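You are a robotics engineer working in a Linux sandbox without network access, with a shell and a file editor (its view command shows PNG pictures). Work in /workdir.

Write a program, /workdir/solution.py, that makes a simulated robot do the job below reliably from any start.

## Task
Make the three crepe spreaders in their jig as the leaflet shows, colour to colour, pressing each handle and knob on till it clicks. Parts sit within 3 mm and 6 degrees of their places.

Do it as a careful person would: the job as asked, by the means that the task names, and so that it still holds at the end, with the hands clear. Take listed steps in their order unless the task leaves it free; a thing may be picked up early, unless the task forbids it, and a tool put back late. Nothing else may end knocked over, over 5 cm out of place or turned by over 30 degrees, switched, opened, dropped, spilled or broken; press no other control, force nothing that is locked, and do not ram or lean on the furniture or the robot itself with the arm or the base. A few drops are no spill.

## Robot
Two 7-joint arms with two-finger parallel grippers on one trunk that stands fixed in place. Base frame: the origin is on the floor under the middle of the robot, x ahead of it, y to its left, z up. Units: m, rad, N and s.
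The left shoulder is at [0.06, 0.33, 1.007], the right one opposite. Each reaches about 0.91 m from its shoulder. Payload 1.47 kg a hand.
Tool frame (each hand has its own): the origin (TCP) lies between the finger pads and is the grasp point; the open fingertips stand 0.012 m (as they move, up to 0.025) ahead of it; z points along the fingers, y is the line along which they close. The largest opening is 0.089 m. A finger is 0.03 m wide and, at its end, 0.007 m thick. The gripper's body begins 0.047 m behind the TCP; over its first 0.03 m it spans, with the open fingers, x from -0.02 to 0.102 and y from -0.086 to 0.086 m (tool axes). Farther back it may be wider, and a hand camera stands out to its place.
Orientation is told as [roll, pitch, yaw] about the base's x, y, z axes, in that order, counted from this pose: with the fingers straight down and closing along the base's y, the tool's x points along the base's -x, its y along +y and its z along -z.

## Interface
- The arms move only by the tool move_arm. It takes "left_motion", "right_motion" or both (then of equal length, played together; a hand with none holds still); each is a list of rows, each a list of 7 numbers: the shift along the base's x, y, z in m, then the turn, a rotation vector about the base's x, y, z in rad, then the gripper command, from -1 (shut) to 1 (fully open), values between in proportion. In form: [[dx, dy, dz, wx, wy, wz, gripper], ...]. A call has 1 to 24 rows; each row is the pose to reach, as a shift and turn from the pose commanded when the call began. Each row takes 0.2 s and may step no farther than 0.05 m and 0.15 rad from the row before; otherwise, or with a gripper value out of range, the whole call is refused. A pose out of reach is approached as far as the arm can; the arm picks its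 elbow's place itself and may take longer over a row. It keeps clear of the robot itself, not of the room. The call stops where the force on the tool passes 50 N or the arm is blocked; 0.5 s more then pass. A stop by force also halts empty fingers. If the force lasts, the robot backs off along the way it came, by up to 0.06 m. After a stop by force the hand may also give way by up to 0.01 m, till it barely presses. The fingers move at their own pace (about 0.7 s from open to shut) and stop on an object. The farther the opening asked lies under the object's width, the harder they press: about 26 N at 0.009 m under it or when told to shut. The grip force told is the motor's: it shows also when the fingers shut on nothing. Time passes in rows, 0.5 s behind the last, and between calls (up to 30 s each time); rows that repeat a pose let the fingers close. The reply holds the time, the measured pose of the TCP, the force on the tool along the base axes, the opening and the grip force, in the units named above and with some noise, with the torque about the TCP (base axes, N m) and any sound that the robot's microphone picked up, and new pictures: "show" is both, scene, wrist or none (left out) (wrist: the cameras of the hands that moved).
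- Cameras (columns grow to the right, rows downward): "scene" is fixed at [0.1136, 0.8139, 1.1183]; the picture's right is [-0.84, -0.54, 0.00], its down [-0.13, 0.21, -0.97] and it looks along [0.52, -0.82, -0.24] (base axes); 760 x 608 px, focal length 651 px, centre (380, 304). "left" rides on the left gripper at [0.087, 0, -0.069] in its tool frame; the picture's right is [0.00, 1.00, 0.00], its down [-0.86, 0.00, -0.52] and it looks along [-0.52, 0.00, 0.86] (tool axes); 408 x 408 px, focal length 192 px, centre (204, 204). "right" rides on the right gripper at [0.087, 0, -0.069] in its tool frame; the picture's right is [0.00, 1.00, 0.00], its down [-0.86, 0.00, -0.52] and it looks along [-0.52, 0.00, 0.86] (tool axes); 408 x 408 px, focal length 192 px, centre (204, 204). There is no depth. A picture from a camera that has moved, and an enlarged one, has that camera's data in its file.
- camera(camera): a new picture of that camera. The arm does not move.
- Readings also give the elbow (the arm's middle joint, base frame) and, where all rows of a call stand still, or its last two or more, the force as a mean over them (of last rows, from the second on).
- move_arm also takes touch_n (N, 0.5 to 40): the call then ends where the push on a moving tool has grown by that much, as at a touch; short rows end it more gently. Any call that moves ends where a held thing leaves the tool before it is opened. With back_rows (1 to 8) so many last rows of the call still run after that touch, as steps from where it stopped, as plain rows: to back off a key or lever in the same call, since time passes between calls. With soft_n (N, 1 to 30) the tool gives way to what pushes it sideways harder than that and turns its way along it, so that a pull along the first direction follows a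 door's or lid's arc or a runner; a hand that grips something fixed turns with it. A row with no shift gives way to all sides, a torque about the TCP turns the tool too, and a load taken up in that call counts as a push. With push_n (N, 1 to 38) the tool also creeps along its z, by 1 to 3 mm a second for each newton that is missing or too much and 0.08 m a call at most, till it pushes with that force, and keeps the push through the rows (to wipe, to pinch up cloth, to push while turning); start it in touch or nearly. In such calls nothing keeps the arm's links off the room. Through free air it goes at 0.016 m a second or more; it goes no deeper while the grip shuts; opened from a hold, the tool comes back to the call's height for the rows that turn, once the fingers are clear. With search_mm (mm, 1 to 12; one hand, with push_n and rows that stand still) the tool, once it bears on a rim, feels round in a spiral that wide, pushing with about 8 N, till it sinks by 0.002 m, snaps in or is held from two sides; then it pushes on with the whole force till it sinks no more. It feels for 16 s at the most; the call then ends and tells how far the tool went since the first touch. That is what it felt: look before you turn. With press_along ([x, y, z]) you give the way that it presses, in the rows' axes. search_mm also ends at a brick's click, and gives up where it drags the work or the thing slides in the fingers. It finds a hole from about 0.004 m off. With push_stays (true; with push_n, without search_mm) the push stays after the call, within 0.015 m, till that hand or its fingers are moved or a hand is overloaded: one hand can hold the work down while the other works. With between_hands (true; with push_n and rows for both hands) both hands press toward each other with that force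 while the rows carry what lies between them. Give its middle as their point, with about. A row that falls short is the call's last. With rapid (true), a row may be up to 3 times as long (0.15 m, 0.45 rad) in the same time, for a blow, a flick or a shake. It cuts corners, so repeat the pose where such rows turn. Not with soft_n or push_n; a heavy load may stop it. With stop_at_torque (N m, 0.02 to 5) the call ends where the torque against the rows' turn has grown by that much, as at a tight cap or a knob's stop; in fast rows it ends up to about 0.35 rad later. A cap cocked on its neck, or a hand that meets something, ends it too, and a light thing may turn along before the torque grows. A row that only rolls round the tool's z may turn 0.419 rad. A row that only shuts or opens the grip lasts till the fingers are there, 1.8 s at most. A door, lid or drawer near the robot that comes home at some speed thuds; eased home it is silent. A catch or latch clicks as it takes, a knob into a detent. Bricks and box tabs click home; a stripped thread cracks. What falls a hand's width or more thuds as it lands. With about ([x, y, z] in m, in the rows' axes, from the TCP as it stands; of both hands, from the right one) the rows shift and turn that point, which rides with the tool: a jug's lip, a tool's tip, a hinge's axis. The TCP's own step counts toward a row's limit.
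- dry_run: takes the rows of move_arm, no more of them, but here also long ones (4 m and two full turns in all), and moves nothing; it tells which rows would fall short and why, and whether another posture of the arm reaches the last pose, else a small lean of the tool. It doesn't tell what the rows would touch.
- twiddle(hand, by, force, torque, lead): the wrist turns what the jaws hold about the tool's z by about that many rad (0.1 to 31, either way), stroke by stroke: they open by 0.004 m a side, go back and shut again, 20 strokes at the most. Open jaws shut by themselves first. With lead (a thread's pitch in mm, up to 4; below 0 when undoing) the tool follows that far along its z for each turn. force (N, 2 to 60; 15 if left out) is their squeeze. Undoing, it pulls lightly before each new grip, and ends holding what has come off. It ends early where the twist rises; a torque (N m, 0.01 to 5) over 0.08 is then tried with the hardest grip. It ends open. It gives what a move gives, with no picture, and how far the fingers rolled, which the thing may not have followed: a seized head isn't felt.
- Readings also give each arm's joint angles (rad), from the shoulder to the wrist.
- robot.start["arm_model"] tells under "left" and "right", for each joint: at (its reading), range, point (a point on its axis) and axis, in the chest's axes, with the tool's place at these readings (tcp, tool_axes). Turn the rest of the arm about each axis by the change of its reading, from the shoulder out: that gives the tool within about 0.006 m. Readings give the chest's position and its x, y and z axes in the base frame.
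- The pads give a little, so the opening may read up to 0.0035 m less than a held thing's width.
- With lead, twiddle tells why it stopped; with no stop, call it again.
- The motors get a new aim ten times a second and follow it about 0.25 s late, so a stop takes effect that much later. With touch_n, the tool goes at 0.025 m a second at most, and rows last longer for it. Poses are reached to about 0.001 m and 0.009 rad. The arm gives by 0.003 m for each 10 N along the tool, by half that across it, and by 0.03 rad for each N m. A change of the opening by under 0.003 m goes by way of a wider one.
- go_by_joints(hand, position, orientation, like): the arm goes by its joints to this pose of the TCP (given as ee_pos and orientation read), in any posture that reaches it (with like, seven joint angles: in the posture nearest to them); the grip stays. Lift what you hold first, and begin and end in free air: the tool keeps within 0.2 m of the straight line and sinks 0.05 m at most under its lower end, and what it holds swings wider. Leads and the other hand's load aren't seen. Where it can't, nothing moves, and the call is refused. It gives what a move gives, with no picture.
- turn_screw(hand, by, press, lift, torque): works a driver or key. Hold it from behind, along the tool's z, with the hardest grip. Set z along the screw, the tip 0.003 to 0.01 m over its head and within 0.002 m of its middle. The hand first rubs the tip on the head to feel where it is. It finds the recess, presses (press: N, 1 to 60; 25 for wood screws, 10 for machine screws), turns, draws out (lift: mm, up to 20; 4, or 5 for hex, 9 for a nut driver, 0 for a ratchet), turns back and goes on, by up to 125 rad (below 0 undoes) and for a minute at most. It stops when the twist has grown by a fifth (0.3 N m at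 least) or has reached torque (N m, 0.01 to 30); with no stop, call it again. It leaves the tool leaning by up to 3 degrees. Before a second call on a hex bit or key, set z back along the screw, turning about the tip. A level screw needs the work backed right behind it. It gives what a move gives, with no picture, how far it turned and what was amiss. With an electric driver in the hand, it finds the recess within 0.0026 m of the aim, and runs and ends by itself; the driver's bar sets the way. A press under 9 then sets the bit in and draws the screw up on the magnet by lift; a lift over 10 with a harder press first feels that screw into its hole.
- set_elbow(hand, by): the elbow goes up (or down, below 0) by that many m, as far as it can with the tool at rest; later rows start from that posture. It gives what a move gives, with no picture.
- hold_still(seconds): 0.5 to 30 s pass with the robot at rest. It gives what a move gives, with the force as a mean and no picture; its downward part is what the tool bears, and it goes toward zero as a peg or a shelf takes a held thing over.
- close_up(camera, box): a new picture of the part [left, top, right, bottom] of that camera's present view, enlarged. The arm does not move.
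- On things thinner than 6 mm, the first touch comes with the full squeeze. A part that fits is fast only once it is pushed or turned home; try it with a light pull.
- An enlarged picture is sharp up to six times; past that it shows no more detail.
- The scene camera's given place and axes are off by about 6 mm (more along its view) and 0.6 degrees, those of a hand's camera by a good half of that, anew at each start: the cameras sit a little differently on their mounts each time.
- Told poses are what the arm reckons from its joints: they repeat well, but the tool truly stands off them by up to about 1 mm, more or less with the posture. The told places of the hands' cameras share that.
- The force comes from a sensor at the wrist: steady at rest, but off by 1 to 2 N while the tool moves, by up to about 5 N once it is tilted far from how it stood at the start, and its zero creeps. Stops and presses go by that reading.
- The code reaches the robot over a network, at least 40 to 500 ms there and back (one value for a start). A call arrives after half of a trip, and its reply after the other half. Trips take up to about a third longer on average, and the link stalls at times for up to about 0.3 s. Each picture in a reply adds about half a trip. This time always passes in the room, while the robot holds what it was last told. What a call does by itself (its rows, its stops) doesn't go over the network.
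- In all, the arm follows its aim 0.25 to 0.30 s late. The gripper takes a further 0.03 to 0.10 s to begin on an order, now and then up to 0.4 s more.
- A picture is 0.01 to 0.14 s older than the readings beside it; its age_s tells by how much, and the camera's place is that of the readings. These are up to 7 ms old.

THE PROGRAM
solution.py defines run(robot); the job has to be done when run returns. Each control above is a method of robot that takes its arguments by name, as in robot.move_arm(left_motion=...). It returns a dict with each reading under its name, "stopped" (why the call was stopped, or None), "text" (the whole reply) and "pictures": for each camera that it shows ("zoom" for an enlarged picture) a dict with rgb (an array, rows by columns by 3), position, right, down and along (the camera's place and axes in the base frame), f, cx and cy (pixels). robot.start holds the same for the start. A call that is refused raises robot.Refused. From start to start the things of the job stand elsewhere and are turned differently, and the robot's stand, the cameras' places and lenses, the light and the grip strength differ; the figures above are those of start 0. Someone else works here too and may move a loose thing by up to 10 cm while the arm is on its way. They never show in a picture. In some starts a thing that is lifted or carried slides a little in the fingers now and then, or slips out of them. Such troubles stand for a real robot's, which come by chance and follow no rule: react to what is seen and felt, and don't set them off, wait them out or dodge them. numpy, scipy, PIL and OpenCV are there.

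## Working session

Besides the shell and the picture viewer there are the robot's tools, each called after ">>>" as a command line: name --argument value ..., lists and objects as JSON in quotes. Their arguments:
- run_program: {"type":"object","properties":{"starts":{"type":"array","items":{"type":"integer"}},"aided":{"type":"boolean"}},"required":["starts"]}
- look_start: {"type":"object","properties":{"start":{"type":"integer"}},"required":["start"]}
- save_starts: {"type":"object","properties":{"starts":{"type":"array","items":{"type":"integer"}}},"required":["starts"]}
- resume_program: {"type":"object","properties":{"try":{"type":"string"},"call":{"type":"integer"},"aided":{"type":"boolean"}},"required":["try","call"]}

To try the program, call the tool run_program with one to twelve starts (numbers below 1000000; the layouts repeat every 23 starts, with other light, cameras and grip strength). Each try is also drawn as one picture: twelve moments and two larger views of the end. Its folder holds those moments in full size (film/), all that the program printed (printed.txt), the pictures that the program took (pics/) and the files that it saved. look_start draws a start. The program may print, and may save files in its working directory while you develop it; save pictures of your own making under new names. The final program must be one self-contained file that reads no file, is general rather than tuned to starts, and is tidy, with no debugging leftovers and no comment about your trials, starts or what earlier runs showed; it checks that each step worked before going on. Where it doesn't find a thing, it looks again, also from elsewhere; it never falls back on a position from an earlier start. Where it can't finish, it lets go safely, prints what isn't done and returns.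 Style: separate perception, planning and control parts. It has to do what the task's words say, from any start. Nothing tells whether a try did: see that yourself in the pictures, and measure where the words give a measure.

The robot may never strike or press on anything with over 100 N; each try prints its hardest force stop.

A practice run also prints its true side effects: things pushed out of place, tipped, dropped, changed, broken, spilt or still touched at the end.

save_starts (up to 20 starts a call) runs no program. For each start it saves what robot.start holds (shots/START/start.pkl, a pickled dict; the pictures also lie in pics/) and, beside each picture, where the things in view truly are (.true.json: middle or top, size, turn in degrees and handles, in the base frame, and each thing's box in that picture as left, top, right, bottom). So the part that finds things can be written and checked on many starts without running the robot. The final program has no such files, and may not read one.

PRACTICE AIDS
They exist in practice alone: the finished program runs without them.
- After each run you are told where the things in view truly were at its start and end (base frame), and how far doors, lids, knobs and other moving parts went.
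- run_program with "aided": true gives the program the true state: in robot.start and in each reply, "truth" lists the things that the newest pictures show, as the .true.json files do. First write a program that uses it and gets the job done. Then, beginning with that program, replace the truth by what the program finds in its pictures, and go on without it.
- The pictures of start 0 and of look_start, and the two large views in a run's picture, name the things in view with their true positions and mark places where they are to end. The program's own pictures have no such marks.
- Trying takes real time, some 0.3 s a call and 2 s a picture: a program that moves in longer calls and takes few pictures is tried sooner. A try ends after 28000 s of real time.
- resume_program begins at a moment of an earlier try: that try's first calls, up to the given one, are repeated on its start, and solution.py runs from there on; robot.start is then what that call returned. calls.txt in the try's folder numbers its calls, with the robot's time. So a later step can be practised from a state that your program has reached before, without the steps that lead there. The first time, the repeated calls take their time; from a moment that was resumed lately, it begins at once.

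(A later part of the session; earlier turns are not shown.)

View /workdir/start0/pics/000_scene.png

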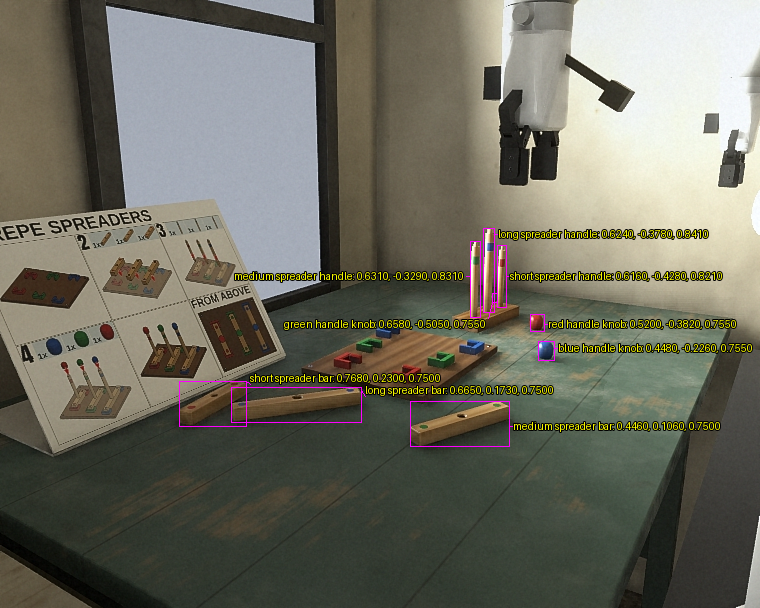

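View /workdir/runs/006_start0/film.png

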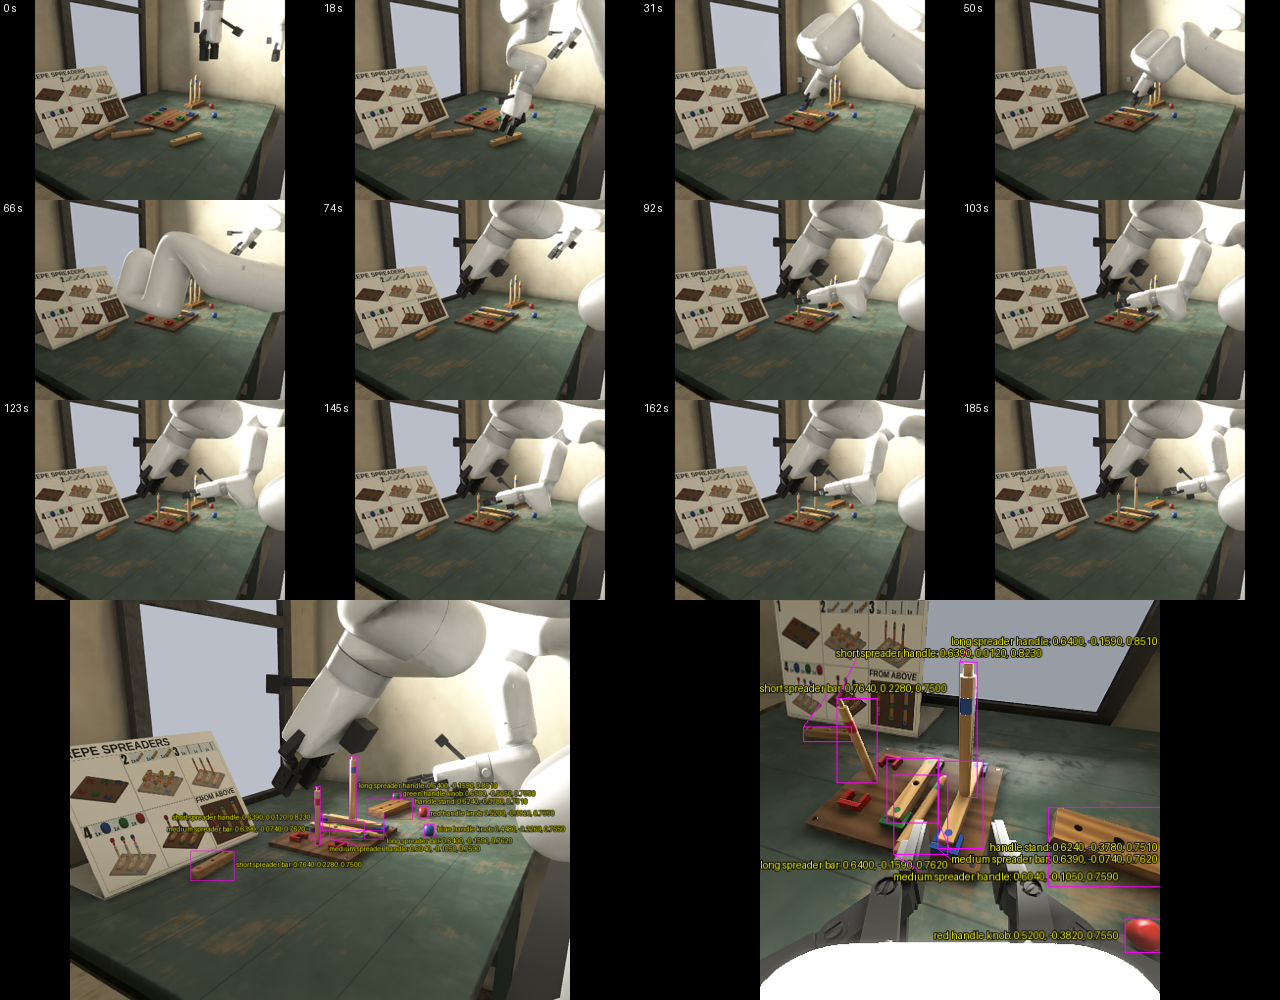

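```bash
cd /workdir; sed -n 38,100p runs/006_start0/printed.txt | cut -c1-200; python3 - <<'E'
import pickle
s=pickle.load(open('shots/0/start.pkl','rb'))
import numpy as np
np.set_printoptions(precision=4,suppress=True)
for a in ('left','right'):
    print(a,{k:np.array(v) for k,v in s['arm_model'][a].items()})
print([k for k in s])
E
```

```text
[press] t=97.1 p=[0.6331 0.0091 0.8525] dp=[-0.7769 -0.1915 -0.105 ] dR=[ 0.0012 -0.0038 -0.0034] F=[-0.2, 0.1, -0.1] T=[-0.07, 0.04, -0.04] w=0.0125 g=26.0 q=[0.881, 0.885, -0.223, 2.023, 0.44, -1.00
[press] t=98.4 p=[0.6333 0.009  0.8505] dp=[-0.5769 -0.2915 -0.105 ] dR=[ 0.0012 -0.0038 -0.0034] F=[-0.4, 0.1, -0.2] T=[-0.06, 0.03, -0.05] w=0.0125 g=25.8 q=[0.88, 0.89, -0.223, 2.019, 0.44, -1.009,
[press] t=99.6 p=[0.6332 0.0091 0.8483] dp=[-0.6769 -0.1915 -0.305 ] dR=[ 0.0012 -0.0038 -0.0034] F=[-0.4, 0.2, -0.3] T=[-0.07, 0.02, -0.07] w=0.0125 g=26.1 q=[0.88, 0.897, -0.222, 2.016, 0.44, -1.012
[press] t=100.9 p=[0.6331 0.0091 0.8464] dp=[-0.7769 -0.1915 -0.205 ] dR=[ 0.0012 -0.0038 -0.0034] F=[-0.3, 0.3, 0.1] T=[-0.09, 0.07, -0.07] w=0.0125 g=25.9 q=[0.88, 0.902, -0.222, 2.014, 0.44, -1.014
[press] t=102.2 p=[0.633  0.0091 0.8446] dp=[-0.8769 -0.1915 -0.005 ] dR=[ 0.0012 -0.0038 -0.0034] F=[-0.2, 0.5, -0.3] T=[-0.08, 0.02, -0.1] w=0.0125 g=26.5 q=[0.878, 0.908, -0.222, 2.011, 0.44, -1.01
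[press] t=103.4 p=[0.6332 0.0091 0.8424] dp=[-0.6769 -0.1915 -0.205 ] dR=[ 0.0012 -0.0038 -0.0034] F=[-0.4, 0.5, -0.2] T=[-0.08, 0.03, -0.11] w=0.0125 g=26.2 q=[0.878, 0.915, -0.22, 2.007, 0.44, -1.01
[press] t=104.7 p=[0.6332 0.009  0.8405] dp=[-0.6769 -0.2915 -0.105 ] dR=[ 0.0012 -0.0038 -0.0034] F=[-0.5, 0.0, 0.2] T=[-0.09, 0.07, -0.05] w=0.0125 g=25.9 q=[0.876, 0.92, -0.22, 2.004, 0.44, -1.023,
[press] t=105.9 p=[0.6331 0.009  0.8388] dp=[-0.7769 -0.2915  0.195 ] dR=[ 0.0012 -0.0038 -0.0034] F=[-0.2, -0.2, 1.1] T=[-0.09, 0.09, -0.01] w=0.0125 g=25.8 q=[0.876, 0.925, -0.218, 2.002, 0.44, -1.0
[press] t=107.2 p=[0.6332 0.009  0.8387] dp=[-0.6769 -0.2915  2.095 ] dR=[ 0.0012 -0.0038 -0.0034] F=[-1.1, -0.4, 3.6] T=[-0.12, 0.13, -0.06] w=0.0125 g=26.2 q=[0.876, 0.927, -0.218, 2.0, 0.44, -1.025
[open] t=108.5 p=[0.6331 0.0091 0.8368] dp=[-0.7769 -0.1915  0.195 ] dR=[ 0.0012 -0.0038 -0.0054] F=[-0.3, 0.4, 0.2] T=[-0.1, 0.06, -0.1] w=0.0399 g=0.1 q=[0.876, 0.932, -0.218, 1.997, 0.44, -1.028, 0
[pre] t=114.0 p=[ 0.5753 -0.3218  0.8367] dp=[-0.4644 -0.5839  0.095 ] dR=[-0.0011  0.0001 -0.0004] F=[0.1, 0.2, 0.3] T=[-0.06, 0.09, -0.05] w=0.0399 g=0.1 q=[0.545, 0.824, -0.394, 2.555, 0.302, -1.38
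[shut] t=117.5 p=[ 0.6246 -0.3286  0.8369] dp=[-0.6752 -0.4067  0.295 ] dR=[-0.0012  0.0012  0.0026] F=[-0.4, 0.3, 0.2] T=[-0.06, 0.02, -0.06] w=0.0145 g=25.4 q=[0.504, 0.848, -0.415, 2.403, 0.257, -1
[lift] t=119.5 p=[ 0.6249 -0.328   0.8858] dp=[-0.3752  0.1933 -0.805 ] dR=[-0.0012  0.0012  0.0026] F=[-0.1, 0.2, 0.1] T=[-0.06, 0.07, -0.06] w=0.0145 g=26.0 q=[0.536, 0.668, -0.452, 2.478, 0.229, -1
[over] t=125.6 p=[ 0.6384 -0.0753  0.8749] dp=[ 4.5231  0.4085 10.295 ] dR=[ 0.0051 -0.0131 -0.0035] F=[5.9, 1.6, 11.3] T=[-0.17, 0.19, -0.07] w=0.0139 g=25.3 q=[0.747, 0.77, -0.286, 2.217, 0.197, -1.
[press] t=127.3 p=[ 0.6395 -0.0752  0.8739] dp=[ 5.6231  0.5085 11.295 ] dR=[ 0.0047 -0.0153 -0.0034] F=[6.9, 1.3, 12.6] T=[-0.21, 0.22, -0.02] w=0.0139 g=25.9 q=[0.745, 0.775, -0.286, 2.211, 0.197, -
[press] t=128.6 p=[ 0.6369 -0.076   0.8659] dp=[ 3.0231 -0.2915  5.295 ] dR=[-0.0019 -0.0037 -0.001 ] F=[3.4, 0.2, 7.1] T=[-0.25, 0.3, 0.05] w=0.0139 g=26.3 q=[0.745, 0.787, -0.284, 2.217, 0.197, -1.1
[press] t=129.8 p=[ 0.6374 -0.0756  0.8648] dp=[3.5231 0.1085 6.195 ] dR=[-0.001  -0.0066 -0.    ] F=[3.7, 0.3, 7.6] T=[-0.26, 0.28, 0.05] w=0.0139 g=25.8 q=[0.744, 0.792, -0.283, 2.211, 0.199, -1.108
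[press] t=131.1 p=[ 0.6373 -0.0755  0.8635] dp=[3.4231 0.2085 6.895 ] dR=[ 0.0001 -0.0073 -0.0011] F=[4.5, 0.8, 8.3] T=[-0.25, 0.24, 0.02] w=0.0139 g=26.1 q=[0.742, 0.798, -0.283, 2.208, 0.199, -1.112
[press] t=132.5 p=[ 0.638  -0.0756  0.8621] dp=[4.1231 0.1085 7.495 ] dR=[ 0.0012 -0.0091 -0.0022] F=[5.7, 1.2, 9.2] T=[-0.24, 0.3, 0.03] w=0.0139 g=26.1 q=[0.742, 0.805, -0.281, 2.203, 0.199, -1.115,
[press] t=133.7 p=[ 0.6385 -0.0754  0.861 ] dp=[4.6231 0.3085 8.395 ] dR=[ 0.0017 -0.0089 -0.0023] F=[5.9, 1.5, 9.1] T=[-0.19, 0.21, -0.01] w=0.0139 g=25.8 q=[0.74, 0.81, -0.281, 2.201, 0.201, -1.117,
[press] t=135.0 p=[ 0.6393 -0.0757  0.8588] dp=[5.4231 0.0085 8.195 ] dR=[ 0.0009 -0.0091 -0.0012] F=[6.6, 1.5, 9.7] T=[-0.22, 0.23, 0.02] w=0.0139 g=25.8 q=[0.738, 0.817, -0.279, 2.196, 0.199, -1.119
[press] t=136.2 p=[ 0.6371 -0.0755  0.8545] dp=[3.2231 0.2085 5.895 ] dR=[ 0.001  -0.0049 -0.0013] F=[4.7, 1.3, 7.1] T=[-0.16, 0.25, -0.01] w=0.0139 g=25.9 q=[0.738, 0.824, -0.276, 2.197, 0.204, -1.12
[press] t=137.5 p=[ 0.6347 -0.0761  0.8483] dp=[ 0.8231 -0.3915  1.695 ] dR=[-0.0013 -0.0004 -0.0012] F=[1.1, -0.6, 2.5] T=[-0.15, 0.19, 0.09] w=0.0139 g=25.4 q=[0.738, 0.836, -0.274, 2.199, 0.204, -1
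[press] t=138.8 p=[ 0.6348 -0.0759  0.8472] dp=[ 0.9231 -0.1915  2.595 ] dR=[-0.0018 -0.0006 -0.0012] F=[1.9, 0.3, 4.1] T=[-0.18, 0.23, 0.0] w=0.0139 g=25.6 q=[0.738, 0.841, -0.272, 2.196, 0.204, -1.1
[press] t=140.0 p=[ 0.6354 -0.0763  0.8449] dp=[ 1.5231 -0.5915  2.295 ] dR=[-0.0005 -0.0002 -0.0023] F=[2.2, 0.8, 4.0] T=[-0.13, 0.24, -0.04] w=0.0139 g=25.7 q=[0.735, 0.848, -0.272, 2.19, 0.204, -1.
[press] t=141.3 p=[ 0.6333 -0.0761  0.8403] dp=[-0.5769 -0.3915 -0.305 ] dR=[-0.0008 -0.0002 -0.0013] F=[-0.6, 0.0, 1.0] T=[-0.11, 0.17, -0.05] w=0.0139 g=25.4 q=[0.737, 0.86, -0.269, 2.189, 0.209, -1
[press] t=142.5 p=[ 0.6334 -0.0759  0.8383] dp=[-0.4769 -0.1915 -0.305 ] dR=[-0.0011  0.0028 -0.0004] F=[-0.7, 0.1, 1.0] T=[-0.11, 0.17, -0.07] w=0.0139 g=26.8 q=[0.735, 0.864, -0.267, 2.187, 0.209, -
[press] t=143.8 p=[ 0.633  -0.0759  0.837 ] dp=[-0.8769 -0.1915  0.395 ] dR=[-0.0011  0.0028 -0.0004] F=[-1.1, 0.0, 1.2] T=[-0.11, 0.19, -0.06] w=0.0139 g=26.1 q=[0.735, 0.867, -0.267, 2.187, 0.209, -
[open] t=145.4 p=[ 0.6333 -0.0759  0.8365] dp=[-0.5769 -0.1915 -0.105 ] dR=[ 0.001   0.0013 -0.0006] F=[-0.1, -0.1, 0.0] T=[-0.06, 0.04, -0.02] w=0.0396 g=0.0 q=[0.733, 0.873, -0.265, 2.183, 0.209, -1
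[pre] t=150.9 p=[ 0.5687 -0.3706  0.8357] dp=[-0.0644 -0.3839 -0.905 ] dR=[ 0.0036 -0.0015  0.0019] F=[-0.2, 0.1, -0.2] T=[-0.06, 0.01, -0.05] w=0.0396 g=0.1 q=[0.408, 0.846, -0.442, 2.569, 0.134, -1.
[shut] t=154.2 p=[ 0.6179 -0.3774  0.8367] dp=[-0.3752 -0.2067  0.095 ] dR=[ 0.0033 -0.0035  0.0039] F=[-0.3, 0.0, 0.1] T=[-0.06, 0.03, -0.04] w=0.0165 g=25.2 q=[0.396, 0.867, -0.471, 2.419, 0.105, -1
[lift] t=156.2 p=[ 0.6176 -0.3774  0.887 ] dp=[-0.6752 -0.2067  0.395 ] dR=[ 0.0035 -0.0035  0.0029] F=[-0.2, 0.3, -0.2] T=[-0.07, 0.03, -0.07] w=0.0165 g=26.1 q=[0.429, 0.679, -0.517, 2.499, 0.058, -
[over] t=162.3 p=[ 0.6338 -0.1612  0.8647] dp=[-0.0769 -0.4915  0.095 ] dR=[ 0.0021 -0.0014 -0.0006] F=[-0.5, 0.2, -0.1] T=[-0.08, 0.05, -0.08] w=0.0165 g=25.7 q=[0.597, 0.766, -0.361, 2.33, -0.038, -
[press] t=164.0 p=[ 0.6336 -0.1613  0.8623] dp=[-0.2769 -0.5915 -0.305 ] dR=[ 0.0021 -0.0014 -0.0006] F=[-0.3, -0.2, -0.1] T=[-0.07, 0.05, -0.01] w=0.0165 g=26.1 q=[0.595, 0.773, -0.36, 2.327, -0.037,
[press] t=165.3 p=[ 0.6335 -0.1613  0.8601] dp=[-0.3769 -0.5915 -0.505 ] dR=[ 0.0021 -0.0014 -0.0006] F=[0.2, 0.1, -0.1] T=[-0.09, 0.08, -0.04] w=0.0165 g=25.8 q=[0.593, 0.78, -0.358, 2.323, -0.035, -
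[press] t=166.5 p=[ 0.6337 -0.1612  0.8582] dp=[-0.1769 -0.4915 -0.405 ] dR=[ 0.0021 -0.0014 -0.0006] F=[-0.3, 0.2, 0.0] T=[-0.09, 0.08, -0.06] w=0.0165 g=25.6 q=[0.593, 0.787, -0.356, 2.32, -0.033, -
[press] t=167.8 p=[ 0.6337 -0.1614  0.8562] dp=[-0.1769 -0.6915 -0.405 ] dR=[ 0.0011 -0.0018 -0.0035] F=[-0.1, -0.3, 0.1] T=[-0.08, 0.03, -0.03] w=0.0165 g=25.9 q=[0.592, 0.794, -0.356, 2.316, -0.031,
[press] t=169.1 p=[ 0.6337 -0.1613  0.8539] dp=[-0.1769 -0.5915 -0.705 ] dR=[ 0.0011 -0.0018 -0.0035] F=[-0.3, -0.3, 0.0] T=[-0.1, 0.07, -0.03] w=0.0165 g=25.7 q=[0.59, 0.801, -0.354, 2.313, -0.03, -1
[press] t=170.3 p=[ 0.6336 -0.1612  0.853 ] dp=[-0.2769 -0.4915  0.395 ] dR=[ 0.0016 -0.0016 -0.0026] F=[-0.2, 0.2, 0.3] T=[-0.12, 0.12, -0.08] w=0.0165 g=25.8 q=[0.59, 0.805, -0.353, 2.311, -0.03, -1
[press] t=171.6 p=[ 0.6336 -0.1615  0.8509] dp=[-0.2769 -0.7915  0.295 ] dR=[ 0.0016 -0.0016 -0.0026] F=[0.1, 0.1, 0.1] T=[-0.09, 0.11, -0.04] w=0.0165 g=25.7 q=[0.588, 0.812, -0.351, 2.309, -0.028, -
[press] t=172.8 p=[ 0.6337 -0.1615  0.849 ] dp=[-0.1769 -0.7915  0.395 ] dR=[ 0.0016 -0.0016 -0.0026] F=[-0.4, 0.2, 0.1] T=[-0.09, 0.08, -0.06] w=0.0165 g=26.1 q=[0.586, 0.819, -0.349, 2.306, -0.026, 
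[press] t=174.1 p=[ 0.634  -0.1615  0.8477] dp=[ 0.1231 -0.7915  1.095 ] dR=[ 0.0019 -0.0026 -0.0026] F=[-0.3, -0.1, 2.5] T=[-0.08, 0.03, -0.04] w=0.0165 g=25.8 q=[0.586, 0.824, -0.349, 2.302, -0.024,
[press] t=175.3 p=[ 0.6339 -0.1616  0.8469] dp=[ 0.0231 -0.8915  2.295 ] dR=[ 0.0014 -0.0027 -0.0035] F=[-1.3, 0.0, 4.6] T=[-0.14, 0.12, -0.1] w=0.0165 g=25.7 q=[0.585, 0.827, -0.347, 2.3, -0.024, -1.
[press] t=176.6 p=[ 0.6338 -0.1615  0.8469] dp=[-0.0769 -0.7915  4.295 ] dR=[ 0.0015 -0.0048 -0.0034] F=[-2.5, -1.5, 8.9] T=[-0.19, 0.26, -0.05] w=0.0165 g=26.1 q=[0.586, 0.829, -0.347, 2.299, -0.019,
[press] t=177.9 p=[ 0.6339 -0.1615  0.8469] dp=[ 0.0231 -0.7915  6.295 ] dR=[ 0.0023 -0.0076 -0.0054] F=[-2.6, -1.3, 10.6] T=[-0.17, 0.23, -0.06] w=0.0165 g=25.7 q=[0.585, 0.831, -0.347, 2.299, -0.019
[press] t=179.1 p=[ 0.634  -0.1615  0.8468] dp=[ 0.1231 -0.7915  8.195 ] dR=[ 0.0032 -0.0105 -0.0054] F=[-3.4, -1.6, 13.4] T=[-0.15, 0.21, -0.03] w=0.0165 g=26.0 q=[0.585, 0.834, -0.346, 2.295, -0.017
[press] t=180.4 p=[ 0.6342 -0.1614  0.8466] dp=[ 0.3231 -0.6915  9.995 ] dR=[ 0.0047 -0.0153 -0.0044] F=[-4.3, -1.7, 16.4] T=[-0.14, 0.11, -0.03] w=0.0165 g=25.8 q=[0.583, 0.841, -0.344, 2.292, -0.014
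[open] t=182.5 p=[ 0.6341 -0.1615  0.8467] dp=[ 0.2231 -0.7915 10.095 ] dR=[ 0.0058 -0.0171 -0.0025] F=[-1.1, -0.3, -0.1] T=[-0.05, -0.01, -0.03] w=0.0399 g=0.0 q=[0.583, 0.84, -0.342, 2.293, -0.014, 
left {'at': array([ 0.6969, -0.2171, -0.0222,  1.9726, -0.0049,  1.3849, -2.4642]), 'range': array([[-3.0543,  3.0543],
       [-2.0246,  2.0595],
       [-3.0543,  3.0543],
       [-0.0524,  3.1591],
       [-3.0543,  3.0543],
       [-1.6581,  3.1067],
       [-3.0543,  3.0543]]), 'point': array([[0.06  , 0.33  , 0.    ],
       [0.06  , 0.33  , 0.    ],
       [0.0116, 0.3705, 0.2861],
       [0.0517, 0.3385, 0.2974],
       [0.3256, 0.1192, 0.3107],
       [0.3256, 0.1192, 0.3107],
       [0.385 , 0.0716, 0.2138]]), 'axis': array([[ 0.    ,  0.    , -1.    ],
       [ 0.6418,  0.7669,  0.    ],
       [ 0.1652, -0.1382, -0.9765],
       [ 0.625 ,  0.7806, -0.0048],
       [-0.7668,  0.6151,  0.1837],
       [ 0.6258,  0.78  ,  0.0001],
       [-0.0009,  0.0006,  1.    ]]), 'slides': array([False, False, False, False, False, False, False]), 'tcp': array([0.3851, 0.0715, 0.064 ]), 'tool_axes': array([[-1.    , -0.0012, -0.0009],
       [-0.0012,  1.    , -0.0006],
       [ 0.0009, -0.0006, -1.    ]])}
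right {'at': array([-1.0074, -0.6423,  0.0354,  2.4225,  0.0225,  1.3605,  2.1593]), 'range': array([[-3.0543,  3.0543],
       [-2.0246,  2.0595],
       [-3.0543,  3.0543],
       [-0.0524,  3.1591],
       [-3.0543,  3.0543],
       [-1.6581,  3.1067],
       [-3.0543,  3.0543]]), 'point': array([[ 0.06  , -0.33  ,  0.    ],
       [ 0.06  , -0.33  ,  0.    ],
       [-0.0337, -0.1816,  0.2346],
       [-0.0097, -0.2161,  0.266 ],
       [ 0.1862, -0.5075,  0.2705],
       [ 0.1862, -0.5075,  0.2705],
       [ 0.2284, -0.5708,  0.1736]]), 'axis': array([[ 0.    ,  0.    ,  1.    ],
       [ 0.8454,  0.5341,  0.    ],
       [-0.32  ,  0.5065,  0.8007],
       [ 0.8298,  0.5577, -0.0212],
       [ 0.542 , -0.8142, -0.2081],
       [ 0.8325,  0.554 ,  0.0008],
       [ 0.001 , -0.0001, -1.    ]]), 'slides': array([False, False, False, False, False, False, False]), 'tcp': array([ 0.2286, -0.5708,  0.0238]), 'tool_axes': array([[-1.    ,  0.0013, -0.001 ],
       [ 0.0013,  1.    , -0.0001],
       [ 0.001 , -0.0001, -1.    ]])}
['stopped', 'text', 'time', 'left_ee_pos', 'left_orientation', 'left_ft_force', 'left_wrist_torque', 'left_width', 'left_grasp_force', 'left_joint angles', 'left_elbow', 'right_ee_pos', 'right_orientation', 'right_ft_force', 'right_wrist_torque', 'right_width', 'right_grasp_force', 'right_joint angles', 'right_elbow', 'chest position', 'chest axes', 'pictures', 'arm_model']
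```

```bash
cd /workdir; python3 dev/show.py runs/006_start0 4 1 in_green pre_green post_green in_blue hpre_red hg_green hl_green hlz_green ho_green ho_blue hoz_blue hd_blue; cat dev/show.py dev/mont.py
```

```text
import sys,pickle,cv2
sys.path.insert(0,'/workdir/dev')
from mont import mont
P=pickle.load(open(sys.argv[1]+'/pics.pkl','rb'))
names=sys.argv[4:] or list(P)
mont([P[n]['rgb'][:,:,::-1].copy() for n in names],int(sys.argv[2]),'/workdir/dev/m1.png',float(sys.argv[3]),names)
import sys,cv2,numpy as np
def mont(files,cols,out,scale=1.0,labels=None):
    ims=[cv2.imread(f) if isinstance(f,str) else f for f in files]
    if scale!=1: ims=[cv2.resize(i,None,fx=scale,fy=scale,interpolation=cv2.INTER_AREA if scale<1 else cv2.INTER_CUBIC) for i in ims]
    h=max(i.shape[0] for i in ims);w=max(i.shape[1] for i in ims)
    rows=(len(ims)+cols-1)//cols
    M=np.zeros((rows*h,cols*w,3),np.uint8)
    for k,i in enumerate(ims):
        r,c=divmod(k,cols);M[r*h:r*h+i.shape[0],c*w:c*w+i.shape[1]]=i
        if labels: cv2.putText(M,str(labels[k]),(c*w+4,r*h+16),0,0.5,(0,255,255),1)
    cv2.imwrite(out,M)
if __name__=='__main__':
    mont(sys.argv[4:],int(sys.argv[2]),sys.argv[1],float(sys.argv[3]),[f.split('/')[-1][:-4] for f in sys.argv[4:]])
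```

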